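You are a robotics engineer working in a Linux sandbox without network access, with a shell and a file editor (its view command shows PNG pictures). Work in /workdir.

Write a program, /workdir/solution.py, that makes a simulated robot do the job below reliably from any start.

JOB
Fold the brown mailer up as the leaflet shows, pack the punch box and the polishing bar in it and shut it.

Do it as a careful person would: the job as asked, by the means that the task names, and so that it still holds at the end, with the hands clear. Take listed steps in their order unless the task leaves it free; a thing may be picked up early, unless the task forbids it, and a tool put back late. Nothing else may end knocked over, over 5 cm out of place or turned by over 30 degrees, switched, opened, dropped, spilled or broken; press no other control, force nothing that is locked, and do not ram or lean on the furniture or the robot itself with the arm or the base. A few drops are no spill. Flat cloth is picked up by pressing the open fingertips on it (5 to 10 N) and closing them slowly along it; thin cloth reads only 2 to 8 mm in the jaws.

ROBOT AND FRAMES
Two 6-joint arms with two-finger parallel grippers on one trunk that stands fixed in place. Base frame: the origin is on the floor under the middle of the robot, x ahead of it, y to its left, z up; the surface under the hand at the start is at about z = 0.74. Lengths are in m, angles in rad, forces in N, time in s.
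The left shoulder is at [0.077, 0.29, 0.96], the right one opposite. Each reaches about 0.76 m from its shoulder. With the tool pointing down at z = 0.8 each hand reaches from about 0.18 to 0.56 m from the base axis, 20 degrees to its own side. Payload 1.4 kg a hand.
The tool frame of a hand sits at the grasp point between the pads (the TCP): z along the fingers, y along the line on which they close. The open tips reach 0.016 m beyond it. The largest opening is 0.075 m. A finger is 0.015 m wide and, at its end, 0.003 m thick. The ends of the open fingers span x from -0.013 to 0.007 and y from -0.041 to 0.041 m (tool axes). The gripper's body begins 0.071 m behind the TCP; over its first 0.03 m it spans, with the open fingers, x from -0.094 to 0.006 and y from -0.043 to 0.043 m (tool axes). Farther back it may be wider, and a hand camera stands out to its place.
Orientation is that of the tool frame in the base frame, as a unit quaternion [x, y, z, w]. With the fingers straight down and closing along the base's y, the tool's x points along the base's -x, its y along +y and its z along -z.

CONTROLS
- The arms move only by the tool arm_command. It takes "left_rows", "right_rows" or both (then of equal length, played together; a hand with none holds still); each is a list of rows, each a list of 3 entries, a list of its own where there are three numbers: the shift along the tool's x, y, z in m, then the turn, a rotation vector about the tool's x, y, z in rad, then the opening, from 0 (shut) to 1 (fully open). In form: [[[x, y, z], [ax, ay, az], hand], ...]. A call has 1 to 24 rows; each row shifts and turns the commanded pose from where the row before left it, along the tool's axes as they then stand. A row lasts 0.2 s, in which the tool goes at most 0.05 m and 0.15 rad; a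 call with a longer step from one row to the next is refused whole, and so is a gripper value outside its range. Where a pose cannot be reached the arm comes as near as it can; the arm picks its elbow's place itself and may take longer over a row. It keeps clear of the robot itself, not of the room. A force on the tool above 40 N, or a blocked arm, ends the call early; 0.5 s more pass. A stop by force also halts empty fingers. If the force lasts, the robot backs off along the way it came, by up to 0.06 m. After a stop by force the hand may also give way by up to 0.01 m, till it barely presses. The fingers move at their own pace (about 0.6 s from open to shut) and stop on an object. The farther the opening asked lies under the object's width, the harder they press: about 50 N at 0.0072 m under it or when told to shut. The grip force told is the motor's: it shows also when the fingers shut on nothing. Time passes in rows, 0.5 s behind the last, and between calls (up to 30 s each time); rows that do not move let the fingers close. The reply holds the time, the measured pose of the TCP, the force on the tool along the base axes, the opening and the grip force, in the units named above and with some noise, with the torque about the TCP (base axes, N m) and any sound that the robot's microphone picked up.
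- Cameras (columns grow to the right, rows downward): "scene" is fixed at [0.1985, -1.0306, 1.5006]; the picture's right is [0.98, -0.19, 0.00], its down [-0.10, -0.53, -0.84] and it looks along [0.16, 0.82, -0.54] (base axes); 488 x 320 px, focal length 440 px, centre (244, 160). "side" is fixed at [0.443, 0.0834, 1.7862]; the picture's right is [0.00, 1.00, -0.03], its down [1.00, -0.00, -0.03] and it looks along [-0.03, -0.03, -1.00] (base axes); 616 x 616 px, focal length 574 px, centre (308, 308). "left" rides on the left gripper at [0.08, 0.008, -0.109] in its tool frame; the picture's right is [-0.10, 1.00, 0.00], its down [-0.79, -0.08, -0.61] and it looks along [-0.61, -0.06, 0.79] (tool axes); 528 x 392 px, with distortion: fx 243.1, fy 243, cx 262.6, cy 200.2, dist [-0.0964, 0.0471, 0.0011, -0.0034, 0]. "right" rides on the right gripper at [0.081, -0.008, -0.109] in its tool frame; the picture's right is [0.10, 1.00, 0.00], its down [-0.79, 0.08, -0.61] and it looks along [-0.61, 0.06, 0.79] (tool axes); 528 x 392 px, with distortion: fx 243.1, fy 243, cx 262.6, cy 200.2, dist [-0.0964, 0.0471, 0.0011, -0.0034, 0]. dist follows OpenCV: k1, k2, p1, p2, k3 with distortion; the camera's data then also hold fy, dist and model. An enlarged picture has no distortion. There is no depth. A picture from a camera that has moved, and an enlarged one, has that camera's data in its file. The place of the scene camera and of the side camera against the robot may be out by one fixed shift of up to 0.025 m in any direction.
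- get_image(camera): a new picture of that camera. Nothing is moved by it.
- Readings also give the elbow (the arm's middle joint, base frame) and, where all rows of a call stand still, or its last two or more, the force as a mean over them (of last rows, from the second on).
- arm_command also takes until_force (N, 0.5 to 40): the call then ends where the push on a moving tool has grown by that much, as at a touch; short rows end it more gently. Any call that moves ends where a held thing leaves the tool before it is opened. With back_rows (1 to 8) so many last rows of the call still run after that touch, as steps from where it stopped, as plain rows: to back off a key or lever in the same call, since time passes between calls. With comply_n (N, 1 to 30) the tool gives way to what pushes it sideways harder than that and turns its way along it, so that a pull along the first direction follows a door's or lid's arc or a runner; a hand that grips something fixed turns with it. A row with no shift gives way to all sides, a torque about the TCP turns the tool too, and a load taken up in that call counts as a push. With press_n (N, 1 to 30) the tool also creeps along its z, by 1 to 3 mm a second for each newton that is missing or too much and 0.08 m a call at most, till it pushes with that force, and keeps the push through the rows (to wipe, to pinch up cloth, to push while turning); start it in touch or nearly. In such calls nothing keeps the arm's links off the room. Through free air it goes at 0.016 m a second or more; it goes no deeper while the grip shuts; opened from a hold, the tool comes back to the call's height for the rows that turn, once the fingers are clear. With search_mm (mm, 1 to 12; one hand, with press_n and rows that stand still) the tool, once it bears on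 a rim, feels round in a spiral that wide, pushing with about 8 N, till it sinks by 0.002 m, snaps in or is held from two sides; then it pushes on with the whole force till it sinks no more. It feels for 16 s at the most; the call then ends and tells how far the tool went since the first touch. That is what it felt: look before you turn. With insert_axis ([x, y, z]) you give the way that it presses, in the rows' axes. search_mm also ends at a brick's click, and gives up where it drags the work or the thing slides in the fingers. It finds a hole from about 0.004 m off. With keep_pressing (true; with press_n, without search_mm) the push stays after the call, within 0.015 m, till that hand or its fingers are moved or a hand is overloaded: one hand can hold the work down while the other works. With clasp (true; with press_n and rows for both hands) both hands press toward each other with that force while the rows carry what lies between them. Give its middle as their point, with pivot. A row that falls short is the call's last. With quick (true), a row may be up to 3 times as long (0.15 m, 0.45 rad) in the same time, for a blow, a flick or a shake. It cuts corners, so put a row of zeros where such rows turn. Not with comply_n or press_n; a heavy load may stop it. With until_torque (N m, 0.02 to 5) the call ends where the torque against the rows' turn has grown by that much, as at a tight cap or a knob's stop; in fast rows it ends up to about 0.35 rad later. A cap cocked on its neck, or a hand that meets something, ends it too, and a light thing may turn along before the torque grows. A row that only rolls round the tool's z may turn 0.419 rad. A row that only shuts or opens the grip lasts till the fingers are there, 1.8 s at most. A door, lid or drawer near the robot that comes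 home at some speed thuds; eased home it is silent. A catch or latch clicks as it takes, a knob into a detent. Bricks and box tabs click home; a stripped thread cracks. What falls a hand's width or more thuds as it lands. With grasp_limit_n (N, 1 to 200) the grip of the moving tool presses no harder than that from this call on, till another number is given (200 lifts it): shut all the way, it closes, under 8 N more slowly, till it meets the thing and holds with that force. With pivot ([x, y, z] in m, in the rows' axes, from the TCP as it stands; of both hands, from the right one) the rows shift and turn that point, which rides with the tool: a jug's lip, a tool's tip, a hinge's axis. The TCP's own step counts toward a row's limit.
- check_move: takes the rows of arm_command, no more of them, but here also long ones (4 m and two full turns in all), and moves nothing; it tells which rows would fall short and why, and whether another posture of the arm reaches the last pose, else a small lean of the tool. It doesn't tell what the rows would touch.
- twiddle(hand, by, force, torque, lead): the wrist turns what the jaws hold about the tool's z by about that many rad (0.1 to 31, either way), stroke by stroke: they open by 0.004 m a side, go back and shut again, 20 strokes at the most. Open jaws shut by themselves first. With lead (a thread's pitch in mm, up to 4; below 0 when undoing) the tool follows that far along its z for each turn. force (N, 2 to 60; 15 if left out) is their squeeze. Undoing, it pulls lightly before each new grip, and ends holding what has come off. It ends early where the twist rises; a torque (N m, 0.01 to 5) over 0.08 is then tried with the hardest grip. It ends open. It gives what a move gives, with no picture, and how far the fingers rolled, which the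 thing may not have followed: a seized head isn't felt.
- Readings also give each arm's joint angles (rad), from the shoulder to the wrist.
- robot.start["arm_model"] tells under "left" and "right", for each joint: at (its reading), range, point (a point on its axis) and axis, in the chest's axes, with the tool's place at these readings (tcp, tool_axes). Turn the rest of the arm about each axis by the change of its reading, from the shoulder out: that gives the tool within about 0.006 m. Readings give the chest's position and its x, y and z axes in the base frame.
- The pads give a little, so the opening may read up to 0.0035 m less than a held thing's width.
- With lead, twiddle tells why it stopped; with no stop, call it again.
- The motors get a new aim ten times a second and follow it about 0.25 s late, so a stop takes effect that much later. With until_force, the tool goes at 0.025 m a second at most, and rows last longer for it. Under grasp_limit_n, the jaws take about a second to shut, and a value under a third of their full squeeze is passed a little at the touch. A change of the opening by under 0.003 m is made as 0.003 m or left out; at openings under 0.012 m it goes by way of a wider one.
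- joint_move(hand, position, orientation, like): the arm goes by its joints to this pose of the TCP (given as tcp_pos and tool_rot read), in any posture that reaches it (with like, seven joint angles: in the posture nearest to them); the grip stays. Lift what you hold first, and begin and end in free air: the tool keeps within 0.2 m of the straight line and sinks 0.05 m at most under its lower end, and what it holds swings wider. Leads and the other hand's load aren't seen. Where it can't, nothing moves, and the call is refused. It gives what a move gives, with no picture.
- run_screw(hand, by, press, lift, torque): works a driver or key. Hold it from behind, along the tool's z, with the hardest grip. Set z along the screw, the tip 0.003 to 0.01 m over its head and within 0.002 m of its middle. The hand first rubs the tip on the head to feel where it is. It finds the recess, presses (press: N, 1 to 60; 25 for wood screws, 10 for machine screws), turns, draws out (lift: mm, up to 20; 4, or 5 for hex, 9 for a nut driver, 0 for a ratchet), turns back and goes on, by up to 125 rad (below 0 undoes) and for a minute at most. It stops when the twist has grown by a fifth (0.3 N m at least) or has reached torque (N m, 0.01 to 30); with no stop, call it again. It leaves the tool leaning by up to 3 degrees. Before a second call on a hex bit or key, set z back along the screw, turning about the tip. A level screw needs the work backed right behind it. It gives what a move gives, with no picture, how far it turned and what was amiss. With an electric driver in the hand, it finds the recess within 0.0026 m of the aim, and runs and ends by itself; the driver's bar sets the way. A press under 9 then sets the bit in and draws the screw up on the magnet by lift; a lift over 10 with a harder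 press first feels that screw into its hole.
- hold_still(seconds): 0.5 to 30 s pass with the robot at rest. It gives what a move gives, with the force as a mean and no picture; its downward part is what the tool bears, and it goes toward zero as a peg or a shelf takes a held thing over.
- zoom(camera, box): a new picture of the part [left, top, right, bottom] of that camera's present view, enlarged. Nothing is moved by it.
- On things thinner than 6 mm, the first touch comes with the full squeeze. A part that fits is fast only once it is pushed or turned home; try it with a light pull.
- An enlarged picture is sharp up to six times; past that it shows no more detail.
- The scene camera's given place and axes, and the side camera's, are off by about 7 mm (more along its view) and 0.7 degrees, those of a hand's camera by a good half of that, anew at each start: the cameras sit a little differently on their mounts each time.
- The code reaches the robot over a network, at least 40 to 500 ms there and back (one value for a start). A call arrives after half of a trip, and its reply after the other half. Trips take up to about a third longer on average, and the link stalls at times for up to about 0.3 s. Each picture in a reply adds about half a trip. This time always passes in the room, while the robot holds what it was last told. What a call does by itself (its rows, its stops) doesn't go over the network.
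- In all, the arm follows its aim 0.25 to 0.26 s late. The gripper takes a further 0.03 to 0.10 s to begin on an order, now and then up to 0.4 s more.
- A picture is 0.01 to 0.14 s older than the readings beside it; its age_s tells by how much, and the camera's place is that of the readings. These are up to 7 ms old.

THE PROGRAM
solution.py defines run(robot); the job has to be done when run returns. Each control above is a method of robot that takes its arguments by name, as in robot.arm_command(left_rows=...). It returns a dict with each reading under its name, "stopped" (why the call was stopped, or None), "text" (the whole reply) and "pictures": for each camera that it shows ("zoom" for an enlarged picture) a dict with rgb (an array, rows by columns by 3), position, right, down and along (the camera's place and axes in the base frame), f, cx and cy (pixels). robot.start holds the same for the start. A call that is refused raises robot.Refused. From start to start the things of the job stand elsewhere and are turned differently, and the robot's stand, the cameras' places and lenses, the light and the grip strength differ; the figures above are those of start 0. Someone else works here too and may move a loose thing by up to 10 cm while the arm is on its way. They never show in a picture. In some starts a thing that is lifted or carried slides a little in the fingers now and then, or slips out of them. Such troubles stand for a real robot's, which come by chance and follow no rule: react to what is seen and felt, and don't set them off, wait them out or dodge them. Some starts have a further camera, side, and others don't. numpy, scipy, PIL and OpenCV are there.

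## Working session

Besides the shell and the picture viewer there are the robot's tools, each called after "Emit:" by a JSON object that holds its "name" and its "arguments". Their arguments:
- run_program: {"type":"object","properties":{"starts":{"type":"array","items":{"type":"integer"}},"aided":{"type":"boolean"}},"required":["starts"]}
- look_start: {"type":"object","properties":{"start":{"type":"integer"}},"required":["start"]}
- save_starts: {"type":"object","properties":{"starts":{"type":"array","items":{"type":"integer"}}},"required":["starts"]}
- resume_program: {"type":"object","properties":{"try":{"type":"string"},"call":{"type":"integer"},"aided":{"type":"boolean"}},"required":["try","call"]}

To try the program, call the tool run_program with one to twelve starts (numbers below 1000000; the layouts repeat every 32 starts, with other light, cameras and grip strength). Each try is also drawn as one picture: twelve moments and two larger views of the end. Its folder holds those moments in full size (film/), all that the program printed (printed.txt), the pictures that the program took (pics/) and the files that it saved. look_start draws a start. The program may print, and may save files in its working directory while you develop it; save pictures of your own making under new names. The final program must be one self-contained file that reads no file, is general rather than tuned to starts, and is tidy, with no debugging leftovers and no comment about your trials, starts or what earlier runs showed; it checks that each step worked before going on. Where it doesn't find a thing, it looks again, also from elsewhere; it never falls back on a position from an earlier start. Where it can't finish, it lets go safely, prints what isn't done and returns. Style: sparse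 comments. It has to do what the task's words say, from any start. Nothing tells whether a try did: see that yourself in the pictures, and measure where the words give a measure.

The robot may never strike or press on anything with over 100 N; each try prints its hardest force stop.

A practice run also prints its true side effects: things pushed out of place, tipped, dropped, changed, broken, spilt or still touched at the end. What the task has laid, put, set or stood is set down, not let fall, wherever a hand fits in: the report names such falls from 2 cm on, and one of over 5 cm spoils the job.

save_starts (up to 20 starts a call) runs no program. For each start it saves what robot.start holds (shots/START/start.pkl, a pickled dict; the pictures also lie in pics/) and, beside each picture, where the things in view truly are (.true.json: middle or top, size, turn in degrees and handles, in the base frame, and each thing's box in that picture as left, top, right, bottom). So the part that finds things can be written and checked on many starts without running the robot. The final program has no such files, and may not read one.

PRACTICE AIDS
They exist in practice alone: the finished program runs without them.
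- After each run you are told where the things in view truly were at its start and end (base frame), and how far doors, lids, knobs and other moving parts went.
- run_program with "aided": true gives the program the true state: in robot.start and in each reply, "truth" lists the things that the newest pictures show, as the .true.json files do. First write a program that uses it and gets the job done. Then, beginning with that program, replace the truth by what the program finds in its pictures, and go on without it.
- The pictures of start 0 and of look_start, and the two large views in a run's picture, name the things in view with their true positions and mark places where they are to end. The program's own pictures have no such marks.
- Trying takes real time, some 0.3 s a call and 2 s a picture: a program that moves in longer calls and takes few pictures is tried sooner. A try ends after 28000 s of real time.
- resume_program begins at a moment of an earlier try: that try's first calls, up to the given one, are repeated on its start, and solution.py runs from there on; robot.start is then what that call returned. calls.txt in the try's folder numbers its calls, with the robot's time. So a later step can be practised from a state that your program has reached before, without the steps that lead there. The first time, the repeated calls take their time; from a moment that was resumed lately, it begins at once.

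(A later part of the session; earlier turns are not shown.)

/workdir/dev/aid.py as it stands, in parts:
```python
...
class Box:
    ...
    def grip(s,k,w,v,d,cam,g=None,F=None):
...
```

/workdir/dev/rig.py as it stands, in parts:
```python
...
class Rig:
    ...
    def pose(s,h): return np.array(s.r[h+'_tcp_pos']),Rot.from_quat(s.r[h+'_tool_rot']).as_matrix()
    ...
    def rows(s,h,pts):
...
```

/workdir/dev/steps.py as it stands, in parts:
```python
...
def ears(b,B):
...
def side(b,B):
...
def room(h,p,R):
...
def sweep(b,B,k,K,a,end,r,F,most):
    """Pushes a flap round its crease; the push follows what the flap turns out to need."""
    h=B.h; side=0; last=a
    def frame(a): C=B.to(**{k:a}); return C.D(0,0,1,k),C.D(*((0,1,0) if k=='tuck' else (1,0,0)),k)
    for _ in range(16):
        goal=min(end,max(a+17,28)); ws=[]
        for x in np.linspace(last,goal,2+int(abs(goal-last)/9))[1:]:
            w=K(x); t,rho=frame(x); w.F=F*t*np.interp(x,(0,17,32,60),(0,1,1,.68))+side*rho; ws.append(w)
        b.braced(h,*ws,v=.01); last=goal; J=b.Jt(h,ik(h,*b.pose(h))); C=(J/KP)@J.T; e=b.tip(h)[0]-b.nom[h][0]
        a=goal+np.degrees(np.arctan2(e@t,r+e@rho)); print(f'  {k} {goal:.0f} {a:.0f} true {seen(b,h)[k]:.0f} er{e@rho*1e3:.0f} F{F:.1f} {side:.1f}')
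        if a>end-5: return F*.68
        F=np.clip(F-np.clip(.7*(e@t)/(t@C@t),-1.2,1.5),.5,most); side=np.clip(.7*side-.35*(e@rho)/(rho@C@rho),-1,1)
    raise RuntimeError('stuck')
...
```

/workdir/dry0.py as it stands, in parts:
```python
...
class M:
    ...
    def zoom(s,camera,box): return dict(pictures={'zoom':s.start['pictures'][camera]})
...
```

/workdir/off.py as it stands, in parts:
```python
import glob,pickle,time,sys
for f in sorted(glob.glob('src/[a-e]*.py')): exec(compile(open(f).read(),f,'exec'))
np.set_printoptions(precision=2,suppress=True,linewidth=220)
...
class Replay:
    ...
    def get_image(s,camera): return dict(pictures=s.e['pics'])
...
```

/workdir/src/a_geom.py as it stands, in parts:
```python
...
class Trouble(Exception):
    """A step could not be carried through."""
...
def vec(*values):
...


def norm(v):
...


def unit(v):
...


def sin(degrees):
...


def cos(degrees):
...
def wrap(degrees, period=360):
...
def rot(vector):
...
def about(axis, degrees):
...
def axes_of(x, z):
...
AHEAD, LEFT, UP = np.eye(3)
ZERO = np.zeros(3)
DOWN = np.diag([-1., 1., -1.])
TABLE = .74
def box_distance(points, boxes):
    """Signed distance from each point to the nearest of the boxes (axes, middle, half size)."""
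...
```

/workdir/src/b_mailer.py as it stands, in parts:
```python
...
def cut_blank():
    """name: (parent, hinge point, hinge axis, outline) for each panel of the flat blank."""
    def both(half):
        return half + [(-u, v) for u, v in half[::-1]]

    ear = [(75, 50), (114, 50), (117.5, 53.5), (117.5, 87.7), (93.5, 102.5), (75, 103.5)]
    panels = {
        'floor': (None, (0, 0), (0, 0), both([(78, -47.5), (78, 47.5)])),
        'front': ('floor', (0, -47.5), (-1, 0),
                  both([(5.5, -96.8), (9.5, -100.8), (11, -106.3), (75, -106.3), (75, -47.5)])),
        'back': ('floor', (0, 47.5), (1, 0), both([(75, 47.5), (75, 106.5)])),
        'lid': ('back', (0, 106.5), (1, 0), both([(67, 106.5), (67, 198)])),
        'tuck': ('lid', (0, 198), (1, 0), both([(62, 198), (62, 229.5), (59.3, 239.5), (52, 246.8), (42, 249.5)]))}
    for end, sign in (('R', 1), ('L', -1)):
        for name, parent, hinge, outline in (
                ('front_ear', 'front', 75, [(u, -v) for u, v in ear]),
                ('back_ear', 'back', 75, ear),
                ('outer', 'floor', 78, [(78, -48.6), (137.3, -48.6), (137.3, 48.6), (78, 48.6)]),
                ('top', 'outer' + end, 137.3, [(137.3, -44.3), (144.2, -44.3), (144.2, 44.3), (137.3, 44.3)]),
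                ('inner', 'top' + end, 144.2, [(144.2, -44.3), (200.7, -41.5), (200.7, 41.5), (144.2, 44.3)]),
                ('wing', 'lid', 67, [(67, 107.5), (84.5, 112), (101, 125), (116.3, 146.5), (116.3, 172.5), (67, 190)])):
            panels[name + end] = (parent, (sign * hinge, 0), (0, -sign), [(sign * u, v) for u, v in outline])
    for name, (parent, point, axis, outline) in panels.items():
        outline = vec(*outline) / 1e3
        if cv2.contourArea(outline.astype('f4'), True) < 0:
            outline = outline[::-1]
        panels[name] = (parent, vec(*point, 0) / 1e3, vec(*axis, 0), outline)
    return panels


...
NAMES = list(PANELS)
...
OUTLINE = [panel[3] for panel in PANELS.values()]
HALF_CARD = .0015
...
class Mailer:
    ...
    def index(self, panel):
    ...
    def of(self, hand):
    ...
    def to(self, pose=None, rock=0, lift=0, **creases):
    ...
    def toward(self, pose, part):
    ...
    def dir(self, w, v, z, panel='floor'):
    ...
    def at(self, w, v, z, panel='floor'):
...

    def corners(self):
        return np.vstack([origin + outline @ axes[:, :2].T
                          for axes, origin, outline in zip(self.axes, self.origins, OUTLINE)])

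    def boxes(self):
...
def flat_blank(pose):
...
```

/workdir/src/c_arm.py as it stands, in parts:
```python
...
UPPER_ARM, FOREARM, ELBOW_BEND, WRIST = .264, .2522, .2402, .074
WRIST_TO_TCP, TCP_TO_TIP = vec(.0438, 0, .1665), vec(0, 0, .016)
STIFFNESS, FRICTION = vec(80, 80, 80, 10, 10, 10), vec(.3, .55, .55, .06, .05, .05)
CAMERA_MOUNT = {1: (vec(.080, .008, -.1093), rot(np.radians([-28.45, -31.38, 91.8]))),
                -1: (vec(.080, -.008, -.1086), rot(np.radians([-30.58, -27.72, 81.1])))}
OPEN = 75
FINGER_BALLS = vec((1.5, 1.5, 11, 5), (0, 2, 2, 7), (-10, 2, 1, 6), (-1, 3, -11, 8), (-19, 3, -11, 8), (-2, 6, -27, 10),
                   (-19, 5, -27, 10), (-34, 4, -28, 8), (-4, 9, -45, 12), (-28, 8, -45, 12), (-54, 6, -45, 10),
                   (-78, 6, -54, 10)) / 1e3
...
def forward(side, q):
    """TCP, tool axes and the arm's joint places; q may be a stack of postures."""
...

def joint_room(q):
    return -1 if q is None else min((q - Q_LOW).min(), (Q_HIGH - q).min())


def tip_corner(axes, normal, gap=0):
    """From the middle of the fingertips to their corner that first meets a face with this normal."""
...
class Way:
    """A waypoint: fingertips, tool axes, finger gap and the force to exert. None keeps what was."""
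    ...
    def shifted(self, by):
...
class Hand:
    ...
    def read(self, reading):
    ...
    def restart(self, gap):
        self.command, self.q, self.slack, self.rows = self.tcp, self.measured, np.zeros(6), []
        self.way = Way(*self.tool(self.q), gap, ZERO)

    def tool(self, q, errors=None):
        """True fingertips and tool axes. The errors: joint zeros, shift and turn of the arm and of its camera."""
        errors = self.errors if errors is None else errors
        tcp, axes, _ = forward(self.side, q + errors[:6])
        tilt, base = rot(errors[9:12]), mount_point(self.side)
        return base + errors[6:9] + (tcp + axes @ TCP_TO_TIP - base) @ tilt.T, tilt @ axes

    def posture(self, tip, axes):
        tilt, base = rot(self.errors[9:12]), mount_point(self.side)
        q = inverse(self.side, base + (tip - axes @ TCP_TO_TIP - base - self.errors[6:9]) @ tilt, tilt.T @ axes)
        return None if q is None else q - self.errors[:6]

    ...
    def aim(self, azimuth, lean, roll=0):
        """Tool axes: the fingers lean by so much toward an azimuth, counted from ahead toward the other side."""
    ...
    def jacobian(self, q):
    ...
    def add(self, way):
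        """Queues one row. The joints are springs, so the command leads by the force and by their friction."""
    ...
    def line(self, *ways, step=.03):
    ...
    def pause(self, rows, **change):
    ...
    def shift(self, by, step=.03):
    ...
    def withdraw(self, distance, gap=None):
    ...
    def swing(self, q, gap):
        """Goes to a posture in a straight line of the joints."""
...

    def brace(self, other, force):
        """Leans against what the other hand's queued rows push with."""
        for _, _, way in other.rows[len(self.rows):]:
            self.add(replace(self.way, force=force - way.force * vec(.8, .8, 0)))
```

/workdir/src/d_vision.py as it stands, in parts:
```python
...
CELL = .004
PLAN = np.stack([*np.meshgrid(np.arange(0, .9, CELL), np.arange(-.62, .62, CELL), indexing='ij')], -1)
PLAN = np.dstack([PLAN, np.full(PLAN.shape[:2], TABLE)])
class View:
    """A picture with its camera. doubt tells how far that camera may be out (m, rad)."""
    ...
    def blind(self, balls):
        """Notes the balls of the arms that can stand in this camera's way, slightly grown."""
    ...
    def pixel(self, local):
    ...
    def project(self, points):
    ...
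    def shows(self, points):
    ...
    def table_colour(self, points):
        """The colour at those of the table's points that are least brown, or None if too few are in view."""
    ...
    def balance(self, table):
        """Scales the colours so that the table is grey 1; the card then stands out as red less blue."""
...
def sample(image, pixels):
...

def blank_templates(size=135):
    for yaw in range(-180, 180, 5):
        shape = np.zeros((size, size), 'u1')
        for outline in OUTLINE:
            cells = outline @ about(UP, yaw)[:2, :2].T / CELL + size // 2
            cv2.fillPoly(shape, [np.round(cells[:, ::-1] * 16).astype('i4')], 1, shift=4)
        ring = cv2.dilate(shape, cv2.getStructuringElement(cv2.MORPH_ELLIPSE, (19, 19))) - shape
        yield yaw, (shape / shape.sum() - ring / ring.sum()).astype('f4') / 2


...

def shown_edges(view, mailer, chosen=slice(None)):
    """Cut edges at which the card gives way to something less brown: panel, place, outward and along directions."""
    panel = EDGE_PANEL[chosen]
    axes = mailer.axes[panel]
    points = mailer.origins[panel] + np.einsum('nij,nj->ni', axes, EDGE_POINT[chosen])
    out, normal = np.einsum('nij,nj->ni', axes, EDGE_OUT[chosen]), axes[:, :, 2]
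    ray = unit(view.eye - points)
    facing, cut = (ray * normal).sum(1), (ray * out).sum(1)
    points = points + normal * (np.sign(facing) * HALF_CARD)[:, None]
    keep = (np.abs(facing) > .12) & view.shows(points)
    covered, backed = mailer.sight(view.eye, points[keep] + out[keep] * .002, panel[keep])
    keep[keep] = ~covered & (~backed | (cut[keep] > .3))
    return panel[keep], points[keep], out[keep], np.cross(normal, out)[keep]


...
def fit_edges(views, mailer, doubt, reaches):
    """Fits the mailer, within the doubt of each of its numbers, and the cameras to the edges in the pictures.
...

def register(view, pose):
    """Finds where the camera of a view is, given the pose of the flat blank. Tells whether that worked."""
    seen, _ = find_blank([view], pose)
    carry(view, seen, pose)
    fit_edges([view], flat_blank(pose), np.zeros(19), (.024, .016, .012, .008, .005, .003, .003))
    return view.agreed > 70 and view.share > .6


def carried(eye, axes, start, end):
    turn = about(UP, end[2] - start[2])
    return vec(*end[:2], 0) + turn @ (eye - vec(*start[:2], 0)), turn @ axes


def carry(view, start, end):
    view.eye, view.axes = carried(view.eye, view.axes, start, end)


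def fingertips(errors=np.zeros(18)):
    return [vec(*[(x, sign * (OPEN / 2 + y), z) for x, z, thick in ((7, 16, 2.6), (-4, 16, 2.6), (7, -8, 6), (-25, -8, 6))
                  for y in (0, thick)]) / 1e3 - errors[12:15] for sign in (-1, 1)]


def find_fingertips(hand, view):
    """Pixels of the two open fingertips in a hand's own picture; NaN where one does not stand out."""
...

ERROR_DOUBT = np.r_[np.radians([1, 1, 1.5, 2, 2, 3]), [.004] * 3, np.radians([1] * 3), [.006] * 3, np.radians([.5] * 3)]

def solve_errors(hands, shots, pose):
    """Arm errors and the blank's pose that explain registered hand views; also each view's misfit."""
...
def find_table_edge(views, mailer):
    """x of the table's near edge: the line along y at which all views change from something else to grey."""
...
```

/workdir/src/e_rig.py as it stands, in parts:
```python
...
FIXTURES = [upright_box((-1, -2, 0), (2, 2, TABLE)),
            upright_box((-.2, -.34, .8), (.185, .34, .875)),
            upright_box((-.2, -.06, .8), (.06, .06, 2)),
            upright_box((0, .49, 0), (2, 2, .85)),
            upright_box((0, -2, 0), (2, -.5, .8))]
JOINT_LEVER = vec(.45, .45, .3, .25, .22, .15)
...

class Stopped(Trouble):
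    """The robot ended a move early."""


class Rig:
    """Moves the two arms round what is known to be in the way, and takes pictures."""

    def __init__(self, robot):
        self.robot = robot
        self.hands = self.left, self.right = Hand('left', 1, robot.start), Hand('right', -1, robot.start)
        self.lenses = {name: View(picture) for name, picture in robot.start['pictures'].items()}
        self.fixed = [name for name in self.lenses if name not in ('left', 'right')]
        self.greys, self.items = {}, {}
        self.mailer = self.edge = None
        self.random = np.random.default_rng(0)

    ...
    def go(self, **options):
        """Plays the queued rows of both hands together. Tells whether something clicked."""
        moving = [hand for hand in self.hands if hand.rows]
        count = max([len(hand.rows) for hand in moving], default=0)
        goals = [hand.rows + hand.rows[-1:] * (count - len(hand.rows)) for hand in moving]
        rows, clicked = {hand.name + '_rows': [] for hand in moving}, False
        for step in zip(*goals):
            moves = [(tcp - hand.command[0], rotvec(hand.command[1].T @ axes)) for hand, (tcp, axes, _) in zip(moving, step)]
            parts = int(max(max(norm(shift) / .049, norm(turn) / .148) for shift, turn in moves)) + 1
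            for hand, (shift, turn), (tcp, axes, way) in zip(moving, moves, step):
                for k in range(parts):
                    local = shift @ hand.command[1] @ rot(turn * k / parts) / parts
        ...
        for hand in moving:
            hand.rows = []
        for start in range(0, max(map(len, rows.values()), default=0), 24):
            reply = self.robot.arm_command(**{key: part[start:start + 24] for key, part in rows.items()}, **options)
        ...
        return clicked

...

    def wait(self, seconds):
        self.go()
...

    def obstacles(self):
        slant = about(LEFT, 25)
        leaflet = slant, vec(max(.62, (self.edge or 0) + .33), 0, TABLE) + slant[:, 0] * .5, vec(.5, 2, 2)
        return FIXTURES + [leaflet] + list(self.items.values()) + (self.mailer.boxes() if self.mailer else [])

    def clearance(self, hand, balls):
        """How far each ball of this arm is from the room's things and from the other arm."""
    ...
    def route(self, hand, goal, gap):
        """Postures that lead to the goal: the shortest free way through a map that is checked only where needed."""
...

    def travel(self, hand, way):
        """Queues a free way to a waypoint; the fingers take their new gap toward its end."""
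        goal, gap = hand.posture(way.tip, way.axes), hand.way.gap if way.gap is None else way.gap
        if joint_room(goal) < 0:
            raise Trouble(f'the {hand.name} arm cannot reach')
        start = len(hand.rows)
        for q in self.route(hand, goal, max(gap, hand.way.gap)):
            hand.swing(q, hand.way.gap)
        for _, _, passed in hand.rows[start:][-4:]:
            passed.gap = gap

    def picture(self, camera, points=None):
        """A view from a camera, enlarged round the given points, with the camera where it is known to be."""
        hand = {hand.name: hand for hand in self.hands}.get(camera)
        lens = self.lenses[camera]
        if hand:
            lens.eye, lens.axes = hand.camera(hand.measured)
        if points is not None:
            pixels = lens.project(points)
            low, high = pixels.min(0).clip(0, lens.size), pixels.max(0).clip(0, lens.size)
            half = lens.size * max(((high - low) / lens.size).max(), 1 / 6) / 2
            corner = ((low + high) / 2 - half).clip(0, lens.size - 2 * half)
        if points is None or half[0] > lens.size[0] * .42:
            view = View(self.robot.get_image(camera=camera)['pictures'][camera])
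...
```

```bash
cd /workdir; python3 - <<'E'
import re
def sub(f,a,b):
    s=open(f).read(); assert s.count(a)==1,(f,a,s.count(a)); open(f,'w').write(s.replace(a,b))
f='src/b_mailer.py'
sub(f,'''    def corners(self):
''','''    def grip(self, panel, w, v, heading, camera, force=None):
        """A pinch on a panel: the fingers point along the heading in its plane, the camera to either side."""
        z = self.dir(cos(heading), sin(heading), 0, panel)
        x = self.dir(sin(heading), -cos(heading), 0, panel) * camera
        return Way(self.at(w, v, 0, panel), axes_of(x, z), force=force)

    def corners(self):
''')
f='src/c_arm.py'
sub(f,'''def joint_room(q):''','''def sag(q):
    """How far the joints give under the arm's weight, beyond their readings."""
    lift, elbow, cuff, wrist = (q[..., k] for k in (1, 2, 3, 4))
    pitch = lift + elbow + cuff
    hand = (WRIST + .05 * np.sin(wrist)) * np.sin(pitch)
    forearm = hand + FOREARM * np.sin(lift + elbow - ELBOW_BEND)
    levers = [0 * lift, forearm + UPPER_ARM * np.sin(lift), forearm, hand, -.05 * np.cos(wrist) * np.cos(pitch), 0 * lift]
    return np.stack(levers, -1) * GIVE


def joint_room(q):''')
sub(f,'''CAMERA_MOUNT = {1:''','''GIVE = vec(0, .018, .013, .084, .105, 0)
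CAMERA_MOUNT = {1:''')
sub(f,"tcp, axes, _ = forward(self.side, q + errors[:6])","tcp, axes, _ = forward(self.side, q + errors[:6] + sag(q))")
sub(f,"return None if q is None else q - self.errors[:6]","return None if q is None else q - self.errors[:6] - sag(q - self.errors[:6])")
sub(f,'''        self.command, self.q, self.slack, self.rows = self.tcp, self.measured, np.zeros(6), []
        self.way = Way(*self.tool(self.q), gap, ZERO)
''','''        self.command, self.sent = self.tcp, (Way(*self.tool(self.measured), gap, ZERO), self.measured, np.zeros(6))
        self.cancel()

    def cancel(self):
        self.way, self.q, self.slack, self.rows = *self.sent, []
''')
s=open(f).read(); s=s[:s.index("\n    def brace(")]+"\n"; open(f,'w').write(s)
E
cat > src/d_vision.py.new <<'E'
E
rm src/d_vision.py.new; python3 - <<'E'
def sub(f,a,b):
    s=open(f).read(); assert s.count(a)==1,(f,a,s.count(a)); open(f,'w').write(s.replace(a,b))
f='src/d_vision.py'; s=open(f).read()
a=s.index('def blank_templates'); b=s.index('def shown_edges')
s=s[:a]+'''def best_match(plan, template, step, middle, span):
    """Pose and score of a template's best fit to a plan of the table, within a span round a middle."""
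    size = len(template)
    padded = cv2.copyMakeBorder(plan.astype('f4'), *[size // 2] * 4, cv2.BORDER_CONSTANT)
    allowed = (np.abs(PLAN[..., :2] - middle) < span).all(-1).astype('u1')
    matches = []
    for yaw in range(-180, 180, step):
        turned = cv2.warpAffine(template.astype('f4'), cv2.getRotationMatrix2D((size // 2,) * 2, yaw, 1), (size, size))
        _, score, _, (column, row) = cv2.minMaxLoc(cv2.matchTemplate(padded, turned, cv2.TM_CCORR), allowed)
        matches.append((vec(*PLAN[row, column, :2], yaw), score))
    return max(matches, key=lambda match: match[1])


def find_blank(views):
    """Rough pose of the flat blank and how well it fits (1 at best)."""
    shape = np.zeros((135, 135), 'u1')
    for outline in OUTLINE:
        cv2.fillPoly(shape, [np.round((outline[:, ::-1] / CELL + 67) * 16).astype('i4')], 1, shift=4)
    ring = cv2.dilate(shape, cv2.getStructuringElement(cv2.MORPH_ELLIPSE, (19, 19))) - shape
    shown = [view.shows(PLAN) for view in views]
    card = sum(sample(view.card, view.project(PLAN)) * part for view, part in zip(views, shown)) / np.maximum(sum(shown), 1)
    return best_match(card, (shape / shape.sum() - ring / ring.sum()) / 2, 5, (.45, 0), (.25, .36))


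ITEM_HALF = {'punch box': vec(.0525, .018, .0085), 'polishing bar': vec(.0475, .018, .0085)}


def item_box(name, pose):
    return about(UP, pose[2]), vec(*pose[:2], TABLE + ITEM_HALF[name][2]), ITEM_HALF[name]


def coloured(name, points):
    """Which points of an item are blue or green rather than under its white label."""
    if name == 'punch box':
        return (points[..., 1] > .007) | (points[..., 2] < ITEM_HALF[name][2])
    return np.abs(points[..., 0]) > .0275


def find_item(view, name, middle=(.45, 0), span=(.32, .56), level=0):
    """Pose of an item that lies at this level over the table, and how well it fits (1 at best)."""
    half, channel = ITEM_HALF[name], 2 if name == 'punch box' else 1
    tint = (view.rgb[..., channel] - np.delete(view.rgb, channel, 2).max(2)) / (view.rgb[..., channel] + .15)
    tint = np.clip((tint - .15) / .1, -1, 1)
    white = cv2.dilate(np.clip((view.rgb.min(2) - 1.15) / .15, -1, 1), np.ones((3, 3)))
    looks = np.dstack([tint, np.minimum(-tint, (white + .4) / 1.4)]).astype('f4')

    def weights(points, counted):
        kinds = np.stack([coloured(name, points), ~coloured(name, points)], -1) * counted[..., None]
        return kinds / kinds.reshape(-1, 2).sum(0) / 2

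    cells = np.dstack([*np.mgrid[-15:16, -15:16] * CELL, np.full((31, 31), half[2])])
    top = PLAN + UP * (level + 2 * half[2])
    plan = sample(looks, view.project(top)) * view.shows(top)[..., None]
    first, _ = best_match(plan, weights(cells, (np.abs(cells) <= half).all(-1)), 15, middle, span)

    grid = np.stack(np.meshgrid(*[np.linspace(-1, 1, n) for n in (53, 19, 7)]), -1).reshape(-1, 3)
    normals = np.trunc(grid)
    on_face = np.abs(normals).sum(1) == 1
    points, normals = grid[on_face] * half, normals[on_face]

    def misfit(x):
        axes, centre, _ = item_box(name, x * (.01, .01, 10))
        world = centre + UP * level + points @ axes.T
        facing = np.maximum((normals @ axes.T) @ unit(view.eye - centre), 0)
        seen = sample(looks, view.project(world[None]))[0] * view.shows(world)[:, None]
        return -(seen * weights(points, facing * ((normals[:, 2] > 0) | coloured(name, points)))).sum()

    starts = [(first + (0, 0, flip)) / (.01, .01, 10) for flip in (0, 180)]
    best = min((minimize(misfit, x, method='Nelder-Mead', options={'initial_simplex': x + np.eye(4, 3) - .25, 'xatol': .02,
                                                                    'fatol': .002}) for x in starts), key=lambda fit: fit.fun)
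    return best.x * (.01, .01, 10), -best.fun


'''+s[b:]
a=s.index('def register'); b=s.index('def fingertips')
s=s[:a]+'''def register(view, pose):
    """Finds where the camera of a view is, given the pose of the flat blank. Tells whether that worked."""
    blank = flat_blank(pose)
    _, points, out, _ = shown_edges(view, blank)
    if len(points) < 70:
        return False
    sides = (np.stack([points - out * .007, points + out * .007]) - view.eye) @ view.axes
    distance = norm(blank.origins[0] - view.eye)
    shifts = np.arange(-8, 9) * .006 / distance
    turns = np.array(list(itertools.product(shifts, shifts, np.radians([-6, -3, 0, 3, 6]))))
    inside, outside = (sample(view.card, view.pixel(side @ rot(turns))).mean(1) for side in sides)
    view.axes = view.axes @ rot(turns[np.argmax(inside - outside)])
    view.doubt = .015, .03
    fit_edges([view], blank, np.zeros(19), (.016, .012, .008, .005, .003, .003))
    return view.agreed > 70 and view.share > .6


def carried(eye, axes, start, end):
    turn = about(UP, end[2] - start[2])
    return vec(*end[:2], 0) + turn @ (eye - vec(*start[:2], 0)), turn @ axes


'''+s[b:]
open(f,'w').write(s)
sub(f,"ERROR_DOUBT = np.r_[np.radians([1, 1, 1.5, 2, 2, 3]), [.004] * 3, np.radians([1] * 3), [.006] * 3, np.radians([.5] * 3)]",
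"ERROR_DOUBT = np.r_[np.radians([.6, .8, .8, 2.5, 1.8, 3]), .005, .003, .003, np.radians([.5, .7, .4]),\n                    .005, .003, .005, np.radians([.4] * 3)]")
E
cat > t.py <<'E'
exec(open('off.py').read())
import json
t0=time.time(); R=[]
for n in list(range(0,32)):
    st=pickle.load(open(f'shots/{n}/start.pkl','rb')); T={}
    for f in glob.glob(f'shots/{n}/pics/*.true.json'):
        d=json.load(open(f))
        for t in (d if isinstance(d,list) else d['things']): T[t['name']]=t
    r=Rig(Replay(dict(start=st))); s=f'{n:2}'
    for c in('side','scene'):
        r.robot.e=dict(pics=st['pictures']); v=r.picture(c)
        for k in ITEM_HALF:
            p,sc=find_item(v,k); t=T[k]; s+=f" | {sc:.2f} {norm(p[:2]-t['centre'][:2])*1e3:4.0f} {wrap(p[2]-t['yaw'],360 if k[1]=='u' else 180):4.0f}"
    print(s)
print(time.time()-t0)
E
python3 t.py
```

```text
 0 | 0.75   10    0 | 0.89    6    1 | 0.85   28    1 | 0.89   14    0
 1 | 0.12  587  -35 | 0.95    3   -0 | 0.29    5    1 | 0.57   13   -6
 2 | 0.68    5    0 | 0.86    4   -0 | 0.61   11    0 | 0.74   13    1
 3 | 0.69    7   -1 | 0.89   12   -1 | 0.75    4   -1 | 0.82    5   -1
 4 | 0.61   13    0 | 0.82    8    0 | 0.62   18    0 | 0.85   25    0
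 5 | 0.59   12   -0 | 0.32  333  -86 | 0.46   19   -0 | 0.48   23    1
 6 | 0.35   19   -2 | 0.92   18   -0 | 0.74   22   -0 | 0.31  269   50
 7 | 0.67    4   -0 | 0.93    2    0 | 0.46   23    0 | 0.88   14    0
 8 | 0.34  817   66 | 0.31  162  -82 | 0.61   27    0 | 0.22   72   -2
 9 | 0.66    5   -0 | 0.95   11   -1 | 0.50   22    0 | 0.79   14   -1
10 | 0.33  134   67 | 0.22  546    6 | 0.67   15    0 | 0.25  226    3
11 | 0.64    4    0 | 0.92    6    1 | 0.72   11    0 | 0.84    6    0
12 | 0.58    6   -1 | 0.71   12   -1 | 0.67    3   -2 | 0.88    7    0
13 | 0.52   12   -0 | 0.24  334   37 | 0.10    5   -0 | 0.79   20   -1
14 | 0.69    6    1 | 0.89    4    0 | 0.18  238 -101 | 0.76   21   -0
15 | 0.56   13    0 | 0.95    7   -0 | 0.38    6    0 | 0.69   14    0
16 | 0.70    7   -0 | 0.93    7   -0 | 0.53   18   -0 | 0.29   16    5
17 | 0.34  870 -134 | 0.88    9    0 | 0.64    4   -1 | 0.26  197   40
18 | 0.71    2    0 | 0.94    8   -0 | 0.56   11    0 | 0.24   14    1
19 | 0.24  489  -45 | 0.28  428  -67 | 0.50    5    0 | 0.54    2    1
20 | 0.00  524   -8 | 0.92    9    0 | 0.68   13    0 | 0.91    9   -1
21 | 0.80    9    0 | 0.94    9    0 | 0.49   24    1 | 0.90   11    0
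22 | 0.68   11    1 | 0.39   15    0 | 0.72   10    0 | 0.82   21   -0
23 | 0.67    6   -0 | 0.90    7   -0 | 0.35  863   67 | 0.80   14    0
24 | 0.50    5   -0 | 0.85   13   -1 | 0.67    7    1 | 0.87    4    0
25 | 0.57   13    1 | 0.55   20   -3 | 0.64   22   -1 | 0.84   12   -0
26 | 0.14  152  -52 | 0.92   15   -0 | 0.56   12   -0 | 0.88   14   -0
27 | 0.59   12    1 | 0.90   14   -0 | 0.45   13    1 | 0.83   24    0
28 | 0.61    1    0 | 0.18  271   50 | 0.24   24  -15 | 0.87   14   -0
29 | 0.76    3   -0 | 0.91    6   -0 | 0.62   24    1 | 0.75   15   -1
30 | 0.34  856  104 | 0.94    8    1 | 0.72   12    1 | 0.35   31    9
31 | 0.60    3   -1 | 0.91    5   -0 | 0.62   20    0 | 0.88   23    1
42.901631116867065
```

```bash
cd /workdir; python3 - <<'E'
def sub(f,a,b):
    s=open(f).read(); assert s.count(a)==1,(f,a,s.count(a)); open(f,'w').write(s.replace(a,b))
f='src/e_rig.py'
sub(f,'''class Stopped(Trouble):
    """The robot ended a move early."""
''','''class Stopped(Trouble):
    """The robot ended a move early."""

    def __init__(self, reason, meant):
        super().__init__(reason)
        self.meant = meant
''')
sub(f,'''    """Moves the two arms round what is known to be in the way, and takes pictures."""''','''    """Moves the two arms round what is known to be in the way."""''')
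sub(f,'''        self.lenses = {name: View(picture) for name, picture in robot.start['pictures'].items()}
        self.fixed = [name for name in self.lenses if name not in ('left', 'right')]
        self.greys, self.items = {}, {}
        self.mailer = self.edge = None
''','''        self.mailer = self.edge = self.holder = None
        self.items = {}
''')
sub(f,'''            hand.rows = []
''','''            hand.sent, hand.rows = (hand.way, hand.q, hand.slack), []
''')
sub(f,'''    def wait(self, seconds):''','''    def squeeze(self, **options):
        """Plays the queued rows and carries on to their end even if the fingers lose what they squeeze."""
        try:
            return self.go(**options)
        except Stopped as stop:
            if 'left the tool' not in str(stop):
                raise
            for hand, way in zip(self.hands, stop.meant):
                hand.line(way)
            return self.squeeze(**options)

    def braced(self, hand):
        """Plays the hand's rows while the other hand leans against their push."""
        other, share = self.other(hand), vec(.8, .8, 0)
        force = other.way.force + hand.sent[0].force * share
        for _, _, way in hand.rows:
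            other.add(replace(other.way, force=force - way.force * share))
        self.go()

    def wait(self, seconds):''')
sub(f,'''    def obstacles(self):
        slant = about(LEFT, 25)
        leaflet = slant, vec(max(.62, (self.edge or 0) + .33), 0, TABLE) + slant[:, 0] * .5, vec(.5, 2, 2)
        return FIXTURES + [leaflet] + list(self.items.values()) + (self.mailer.boxes() if self.mailer else [])
''','''    def room(self):
        slant = about(LEFT, 25)
        foot = max(.62, (self.edge or 0) + .33)
        return FIXTURES + [(slant, vec(foot, 0, TABLE) + slant[:, 0] * .5, vec(.5, 2, 2))]

    def obstacles(self):
        items = [item_box(name, pose) for name, pose in self.items.items()]
        return self.room() + items + (self.mailer.boxes() if self.mailer else [])

    def ease(self, hand, *ways):
        """How much room the joints have at the worst of these waypoints; below 0 if one cannot be taken."""
        postures = [hand.posture(way.tip, way.axes) for way in ways]
        least = min(map(joint_room, postures))
        if least < 0:
            return -1
        balls = hand.balls(np.array(postures), 0)[:, 2 * len(FINGER_BALLS) + len(hand.load):]
        return least - .03 if (box_distance(balls[..., :3], self.room()) > balls[..., 3]).all() else -1
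''')
s=open(f).read(); s=s[:s.index("    def travel(")]+'''    def travel(self, hand, way):
        """Queues a free way to a waypoint. The fingers close as it begins and open as it ends."""
        goal = hand.posture(way.tip, way.axes)
        if joint_room(goal) < 0:
            raise Trouble(f'the {hand.name} arm cannot reach')
        start = len(hand.rows)
        for q in self.route(hand, goal, way.gap):
            hand.swing(q, min(way.gap, hand.way.gap))
        for _, _, passed in hand.rows[start:][-4:]:
            passed.gap = way.gap

    def visit(self, hand, q):
        self.travel(hand, Way(*hand.tool(q), OPEN))
        hand.pause(1)
        self.go()

    def retire(self, *hands):
        for hand in hands:
            self.travel(hand, Way(vec(.31, .3 * hand.side, .98), hand.aim(55, 32), OPEN))
            self.go()


'''
open(f,'w').write(s)
E
cat > src/f_scout.py <<'E'
# ---------------------------------------------------------------- looking

BENCH = PLAN[::3, ::3].reshape(-1, 3)
BENCH = BENCH[(np.abs(BENCH[:, 1]) < .36) & (BENCH[:, 0] < .63)]


class Scout(Rig):
    """Takes pictures and keeps up with where the mailer and the items are."""

    def __init__(self, robot):
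        super().__init__(robot)
        self.lenses = {name: View(picture) for name, picture in robot.start['pictures'].items()}
        self.fixed = [name for name in self.lenses if name not in ('left', 'right')]
        self.greys = {}

    def lens(self, camera, postures):
        """A camera as it stands with the arms in these postures."""
        lens = self.lenses[camera]
        for hand, q in zip(self.hands, postures):
            if hand.name == camera:
                lens.eye, lens.axes = hand.camera(q)
        lens.blind(np.vstack([hand.balls(q, hand.opening if q is hand.measured else OPEN) for hand, q in zip(self.hands, postures)]))
        return lens

    def picture(self, camera, points=None):
        """A view from a camera, enlarged round the given points."""
        lens = self.lens(camera, [hand.measured for hand in self.hands])
        pixels = vec(ZERO[:2], lens.size) if points is None else lens.project(points).clip(0, lens.size)
        part = max(((np.ptp(pixels, axis=0) + lens.size * .08) / lens.size).max(), 1 / 6)
        if part > .84:
            view = View(self.robot.get_image(camera=camera)['pictures'][camera])
        else:
            corner = ((pixels.min(0) + pixels.max(0) - lens.size * part) / 2).clip(0, lens.size * (1 - part))
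            box = np.r_[corner, corner + lens.size * part].astype(int).tolist()
            view = View(self.robot.zoom(camera=camera, box=box)['pictures']['zoom'])
        view.camera, view.eye, view.axes, view.balls = camera, lens.eye, lens.axes, lens.balls
        view.doubt = (.0005, .0003) if camera in self.fixed else (.0007, .002)
        bare = BENCH[BENCH[:, 0] > (self.edge or .4) + .02]
        if self.mailer:
            bare = bare[(box_distance(bare, self.mailer.boxes()) > .025) & ~self.mailer.sight(view.eye, bare, -1)[0]]
        if (grey := view.table_colour(bare)) is not None:
            self.greys[camera] = grey
        view.balance(self.greys.get(camera, np.full(3, 128, 'f4')))
        return view

    def viewpoints(self, hand, target, count, distances):
        """Random free postures from which the hand's camera looks down at the target, past its fingers."""
        place, found = CAMERA_MOUNT[hand.side][0], []
        for _ in range(count * 60):
            axes = hand.aim(*self.random.uniform((-10, 0, -60), (115, 55, 110)))
            sight = axes @ vec(-sin(20), 0, cos(20))
            q = hand.posture(target - sight * self.random.uniform(*distances) - axes @ (place - TCP_TO_TIP), axes)
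            if sight[2] < -sin(33) and joint_room(q) > .1 and self.clearance(hand, hand.balls(q, OPEN)).min() > .025:
                found.append(q)
                if len(found) == count:
                    break
        return found

    def scan(self, hand):
        """A view of some part of the table on the hand's side."""
        target = vec(*self.random.uniform((.3, 0), (.6, .4)) * (1, hand.side), TABLE)
        for q in self.viewpoints(hand, target, 1, (.33, .45)):
            self.visit(hand, q)
        return self.picture(hand.name)

    def survey(self):
        """Finds the flat blank, calibrates arms and cameras on it, then finds the table's edge and the items."""
        self.mailer = None
        self.retire(*self.hands)
        wide = [self.picture(camera) for camera in self.lenses]
        for hand in self.hands * 3:
            pose, score = find_blank(wide)
            if score > .6:
                break
            wide.append(self.scan(hand))
            self.retire(hand)
        self.mailer = flat_blank(pose)
        shots, stills = self.tour()
        good = [shot for shot in shots if register(shot[2], pose)]
        for _ in range(2):
            if min(sum(owner is hand for owner, _, _ in good) for hand in self.hands) < 4:
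                raise Trouble('the blank is not where it seemed to be')
            errors, found, misfits = solve_errors(self.hands, good, pose)
            for hand, q, view in shots:
                view.eye, view.axes = hand.camera(q, errors[self.hands.index(hand)])
            pose, good = found, [shot for shot in shots if register(shot[2], found)]
        if np.percentile(misfits, 80) > 3:
            raise Trouble('the views of the blank disagree')
        for hand, each in zip(self.hands, errors):
            hand.calibrate(each)
        self.mailer = flat_blank(pose)
        self.fixed = [view.camera for view in stills if register(view, pose)]
        for view in stills + wide:
            source = next((still for still in stills if still.camera == view.camera), None)
            if source:
                self.lenses[view.camera].eye, self.lenses[view.camera].axes = view.eye, view.axes = source.eye, source.axes
        views = [view for view in wide if view.camera in self.fixed] + [view for _, _, view in good]
        self.edge = find_table_edge(views, self.mailer)
        for name in ITEM_HALF:
            self.locate(name, views)

    def tour(self):
        """Views of the blank by each hand from varied postures, and the least hidden one by each fixed camera."""
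        stops, shots, stills = {}, [], {}
        for hand in self.hands:
            postures, chosen = self.viewpoints(hand, self.mailer.at(0, 50, 0), 60, (.2, .33)), []
            while postures and len(chosen) < 9:
                chosen.append(max(postures, key=lambda q: norm(np.array(chosen + [hand.q]) - q).min()))
            stops[hand] = chosen
        for hand, count in ((self.left, 5), (self.right, 9), (self.left, 4)):
            for _ in range(min(count, len(stops[hand])) + 1):
                for camera in self.fixed:
                    shown = len(shown_edges(self.lens(camera, [each.measured for each in self.hands]), self.mailer)[0])
                    if shown > stills.get(camera, (0,))[0] * 1.2:
                        stills[camera] = shown, self.picture(camera, self.mailer.corners())
                if count and stops[hand]:
                    self.visit(hand, stops[hand].pop(np.argmin(np.abs(np.array(stops[hand]) - hand.q).max(1))))
                    view = self.picture(hand.name)
                    view.tips = find_fingertips(hand, view)
                    shots.append((hand, hand.measured, view))
                    count -= 1
            self.retire(hand)
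        return shots, [view for _, view in stills.values()]

    def locate(self, name, views=()):
        """Finds an item on the table: in the given views, else in new ones from here and there."""
        hands = [hand for hand in self.hands if hand is not self.holder]
        hands.sort(key=lambda hand: hand.side * self.items.get(name, (0, -1 if name == 'polishing bar' else 1))[1], reverse=True)
        for attempt in range(10):
            for view in views:
                pose, score = find_item(view, name)
                if score > .45:
                    self.items[name] = pose
                    return
            if attempt:
                views = [self.scan(hands[attempt // 4 % len(hands)])]
                self.retire(*hands)
            else:
                views = [self.picture(camera) for camera in self.fixed]
        raise Trouble(f'the {name} is nowhere to be seen')

    def vantage(self, hand, worked):
        """A posture from which the hand sees much of the mailer, the worked panels most, and hides little."""
        weights = np.array([1 if name in worked else .2 for name in NAMES])

        def worth(q):
            postures = [q if each is hand else each.measured for each in self.hands]
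            seen = [np.bincount(shown_edges(self.lens(camera, postures), self.mailer)[0], minlength=len(NAMES))
                    for camera in [hand.name] + self.fixed]
            return (np.sqrt(seen[0]) + np.sqrt(sum(seen))) @ weights - np.abs(q - hand.q) @ JOINT_LEVER * 5

        target = self.mailer.corners().mean(0)
        return max(self.viewpoints(hand, target, 24, (.27, .4)), key=worth, default=hand.q)

    def look(self, worked=(), moving=True):
        """Updates the mailer from new pictures. The creases of the worked panels may stand anywhere."""
        for _ in range(4):
            for hand in self.hands:
                if moving and hand is not self.holder:
                    self.visit(hand, self.vantage(hand, worked))
            cameras = [hand.name for hand in self.hands] + self.fixed
            mailer = self.follow([self.picture(camera, self.mailer.corners()) for camera in cameras], worked)
            if mailer:
                self.mailer = mailer
                return
            moving = True
        raise Trouble('the mailer cannot be made out')

    def follow(self, views, worked):
        return track(views, self.mailer, worked)


E
cat > src/g_job.py <<'E'
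# ---------------------------------------------------------------- the job

def lid_grip(m, force=ZERO):
    return m.grip('lid', 56, 150, 212, -1, force)


def across_wall(m, lean, tilt):
    """Tool axes with the jaws across a side wall; the tool leans in from the side and away from the robot."""
    down, back = m.dir(-sin(lean), 0, -cos(lean)), m.dir(0, 1, 0)
    return axes_of(down * sin(tilt) - back * cos(tilt), down * cos(tilt) + back * sin(tilt))


def jaw_on(point, normal, axes, opening, gap, push):
    """The finger that lies toward +opening touches a face at this point and pushes against its normal."""
    corner = axes[:, 0] * (1.5 - 5.5 * np.clip(axes[:, 0] @ normal / .08, -1, 1)) + opening * (gap / 2 + 3 * (opening @ normal < 0))
    return Way(point - corner / 1e3, axes, gap, -push * normal)


def vee(m, lid, tuck, tilt, force, gap=None, reach=32, lid_reach=None, out=0):
    """The jaws astride the corner of lid and tuck flap, one finger on the outside of each."""
    bent = m.to(lid=lid, tuck=tuck)
    across, down, aside = m.dir(0, cos(tilt), sin(tilt)), m.dir(0, sin(tilt), -cos(tilt)), m.dir(1, 0, 0)
    axes = axes_of(down * sin(50) + aside * cos(50), down * cos(50) - aside * sin(50))
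    if gap is None:
        point, normal = bent.at(25, 198 + reach, -1.5 - out, 'tuck'), bent.dir(0, 0, -1, 'lid')
        gap = (bent.at(0, 198, -1.5, 'lid') - point) @ normal / (across @ normal) * 1e3
    else:
        point = bent.at(25, 198 - lid_reach, -1.5, 'lid') - across * gap / 1e3
    return Way(point + across * gap / 2e3 - axes[:, 0] * .007, axes, gap, m.dir(0, -force[1], -force[0]))


def item_grip(pose, flip, lean, tilt):
    axes = about(UP, pose[2] + flip) @ about(AHEAD, tilt) @ about(LEFT, -lean) @ DOWN
    return Way(vec(*pose[:2], TABLE + .007 + .009 * abs(sin(tilt))) + axes[:, 2] * (.006, .006, 0), axes)


class Job(Scout):
    def __init__(self, robot):
        super().__init__(robot)
        self.held = None

    def home(self, x=.44, y=0, turn=0):
        """A pose with the front wall toward the robot."""
        return vec(x + max(0, self.edge - .38), y, turn - 90)

    def sideways(self):
        """The nearer pose of the blank with its lid to one side, and the hand on that side."""
        hand = self.left if abs(wrap(self.mailer.pose[2])) < 90 else self.right
        return vec(np.clip(self.edge + .13, .405, .455), -.02 * hand.side, 90 - 90 * hand.side), hand

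    # Small moves

    def press(self, hand, point, axes, force):
        tip = point + UP * HALF_CARD - tip_corner(axes, UP)
        self.travel(hand, Way(tip + UP * .035, axes, 0))
        hand.line(Way(tip + UP * .012))
        hand.line(Way(tip), Way(force=force), step=.006)
        self.go()

    def enter(self, hand, way, gap, offset):
        self.travel(hand, Way(way.tip + offset, way.axes, gap))
        hand.line(Way(way.tip), step=.015)

    def pinch(self, hand, way, gap, offset):
        self.enter(hand, way, gap, offset)
        hand.pause(5, gap=0)
        self.go()
        if not 1.2 < hand.opening < 7:
            raise Trouble(f'the {hand.name} hand missed the card')

    def sweep(self, hand, m, flap, contact, angle, end, radius, push, most):
        """Pushes a flap round its crease; the push follows what the flap turns out to need."""
        aside, last = 0, angle
        for _ in range(16):
            goal = min(end, max(angle + 17, 28))
            for step in np.linspace(last, goal, 2 + int(abs(goal - last) / 9))[1:]:
                bent = m.to(**{flap: step})
                ahead, out = bent.dir(0, 0, 1, flap), bent.dir(flap != 'tuck', flap == 'tuck', 0, flap)
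                force = ahead * push * np.interp(step, (0, 17, 32, 60), (0, 1, 1, .68)) + out * aside
                hand.line(replace(contact(step), force=force), step=.01)
            self.braced(hand)
            lag, slope = hand.lag(), hand.jacobian(hand.measured)
            angle, last = goal + np.degrees(np.arctan2(lag @ ahead, radius + lag @ out)), goal
            if angle > end - 5:
                return push * .68
            give = slope / STIFFNESS @ slope.T
            push = np.clip(push - np.clip(.7 * (lag @ ahead) / (ahead @ give @ ahead), -1.2, 1.5), .5, most)
            aside = np.clip(.7 * aside - .35 * (lag @ out) / (out @ give @ out), -1, 1)
        raise Trouble(f'the {flap} does not give')

    # Holding the mailer by its lid

    def hold_lid(self, hand, pose):
        """The hand takes the lid, unless it has it, and carries the mailer to the pose."""
        if self.holder is not hand:
            if self.holder:
                self.let_go()
                self.look()
            self.held = self.mailer.of(hand)
            way = lid_grip(self.held)
            self.pinch(hand, way, 34, -.07 * way.axes[:, 2])
            self.holder = hand
        self.carry(pose)

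    def carry(self, pose):
        if self.holder.way.force.any():
            self.holder.line(lid_grip(self.held, -UP))
        self.holder.line(*[lid_grip(self.held.to(self.held.toward(pose, part))) for part in np.arange(1, 7) / 6], step=.015)
        self.go()
        self.held, self.mailer = self.held.to(pose), self.mailer.to(pose)

    def upright(self):
        """Raises back wall and lid into one upright plane and presses the mailer on the table."""
        m, lid, back = self.held, self.held['lid'], self.held.dir(0, 1, 0)
        if m['back'] < 85:
            self.holder.line(lid_grip(m.to(back=88, lid=lid + 7), -UP), lid_grip(m.to(back=92, lid=lid + 5), -4 * UP), step=.008)
        self.holder.line(Way(force=-11 * UP - back), lid_grip(m.to(back=92, lid=6), -11 * UP - 1.8 * back),
                         lid_grip(m.to(back=92, lid=-3), -11 * UP - 2.5 * back), step=.008)
        self.go()
        self.held, self.mailer = m.to(back=89, lid=8), self.mailer.to(back=89, lid=0)

    def let_go(self, pose=None):
        if self.holder:
            if pose is not None:
                self.carry(pose)
            self.holder.withdraw(.08, 34)
            self.go()
            self.holder, self.mailer = None, self.mailer.to(lid=9)

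    # Laying the blank out

    def laid_out(self):
        goal, _ = self.sideways()
        off = self.mailer.to(goal).at(0, 20, 0) - self.mailer.at(0, 20, 0)
        return abs(wrap(goal[2] - self.mailer.pose[2])) < 7 and norm(off) < .015

    def drag(self):
        """One stroke of two fingertips on the blank. It slips under them, so they go farther than it has to."""
        m, (goal, _) = self.mailer, self.sideways()
        middle, turn = m.at(0, 20, 0), wrap(goal[2] - m.pose[2])
        off = m.to(goal).at(0, 20, 0) - middle
        turn, off = np.clip(turn * 1.7 + np.clip(turn * 2, -12, 12), -80, 80), off * min(1.5, .1 / norm(off))

        def stroke(hand, part, span):
            points = [middle + off * k + about(UP, turn * part * (k - .5)) @ LEFT * span * hand.side for k in np.linspace(0, 1, 16)]
            options = [[Way(point, hand.aim(*aim)) for point in points] for aim in ((45, 25), (30, 40), (75, 25), (80, 40))]
            return next((ways for ways in options if self.ease(hand, *ways[::5]) > .05), None)

        plans = ([stroke(hand, part, span) for hand in self.hands] for span in (.085, .07) for part in (1, .6, .2))
        strokes = next((plan for plan in plans if all(plan)), None)
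        if strokes is None:
            raise Trouble('the blank is out of reach')
        for hand, ways in zip(self.hands, strokes):
            self.press(hand, ways[0].tip, ways[0].axes, -5 * UP)
        for hand, ways in zip(self.hands, strokes):
            offset = hand.way.tip - ways[0].tip
            hand.line(*[Way(b.tip + offset, force=2.2 * unit(b.tip - a.tip) - 5 * UP) for a, b in zip(ways, ways[1:])])
        self.go()
        for hand in self.hands:
            hand.shift(UP * .04)
            hand.pause(3, gap=OPEN)
        self.go()
        self.mailer = m.to(m.pose + (*off[:2] * .65, turn * .5))

    # Front and back wall

    def crease_lid(self, hand):
        """Bends the lid up a little, by pushing on the tuck flap's cut edge, so that fingers fit under it."""
        m, other = self.mailer.of(hand), self.other(hand)
        self.press(other, m.at(0, 85, 0), other.aim(90, 30, 90), m.dir(0, 4, -17))

        def edge(lid, beyond=0, force=None):
            return Way(m.to(lid=lid).at(0, 249.5 + beyond, -1, 'tuck') + m.dir(0, .003, 0), force=force)

        start = max(0, m['lid'] - 1)
        self.travel(hand, Way(edge(start, 7).tip + UP * .035, hand.aim(90, 4, 90), 0))
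        hand.line(edge(start, 7).shifted(UP * .012))
        hand.line(edge(start, 7).shifted(-.002 * UP), edge(start, -8).shifted(-.001 * UP), edge(start, 0, m.dir(0, -9, -2.5)), step=.004)
        self.go()
        for angles in ((2, 5, 8, 12), (16, 20, 25), (30, 36), (42, 48)):
            hand.line(*[edge(lid, 0, m.to(lid=lid).dir(0, -9, min(1.6, lid * .08), 'lid')) for lid in angles if lid > start], step=.008)
            self.go()
        hand.line(edge(35, 0, m.dir(0, -3, 0)), edge(25, 10, ZERO), edge(25, 30))
        self.go()
        other.shift(UP * .06)
        self.go()
        self.mailer = m.to(lid=15)

    def fold_front(self, hand):
        """The hand rocks the blank by its raised lid; the other takes the front wall and bends it well over."""
        m, other = self.mailer.of(hand), self.other(hand)
        pose, _ = self.sideways()
        bend, leave = pose + vec(0, -.08, 20) * hand.side, pose + vec(0, .06, -27) * hand.side

        def grip(front, pose=None, lift=0, push=0, heading=100):
            return m.to(pose, lift=lift, front=front).grip('front', 30, -72, heading, 1, -push * UP)

        if m['front'] < 30:
            self.travel(hand, Way(m.at(0, 150, 25, 'lid'), hand.aim(70, 30), 0))
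            hand.line(Way(m.at(0, 150, 4)), Way(force=-6 * UP), step=.006)
            self.go()
            self.mailer = m.to(rock=-m['lid'], lift=m['lid'])
            self.pinch(other, grip(30, lift=19, heading=110), 60, m.dir(0, -.06, 0))
            self.mailer = m
            hand.shift(UP * .07)
            self.retire(hand)
            other.line(grip(40, lift=8, heading=110), grip(50, push=5, heading=108), grip(60, push=5, heading=105), step=.01)
        else:
            way = grip(m['front'])
            self.retire(hand)
            self.pinch(other, way, 30, -.05 * way.axes[:, 2])
        first = max(60, m['front'])
        other.line(*[grip(first + (90 - first) * k, m.toward(bend, k), push=3) for k in np.linspace(0, 1, 8)], step=.02)
        other.line(*[grip(front, bend, push=6) for front in (100, 110, 120, 128, 134, 138)], step=.01)
        self.wait(7)
        other.line(*[grip(front, bend, push=2) for front in (125, 110, 95, 80)])
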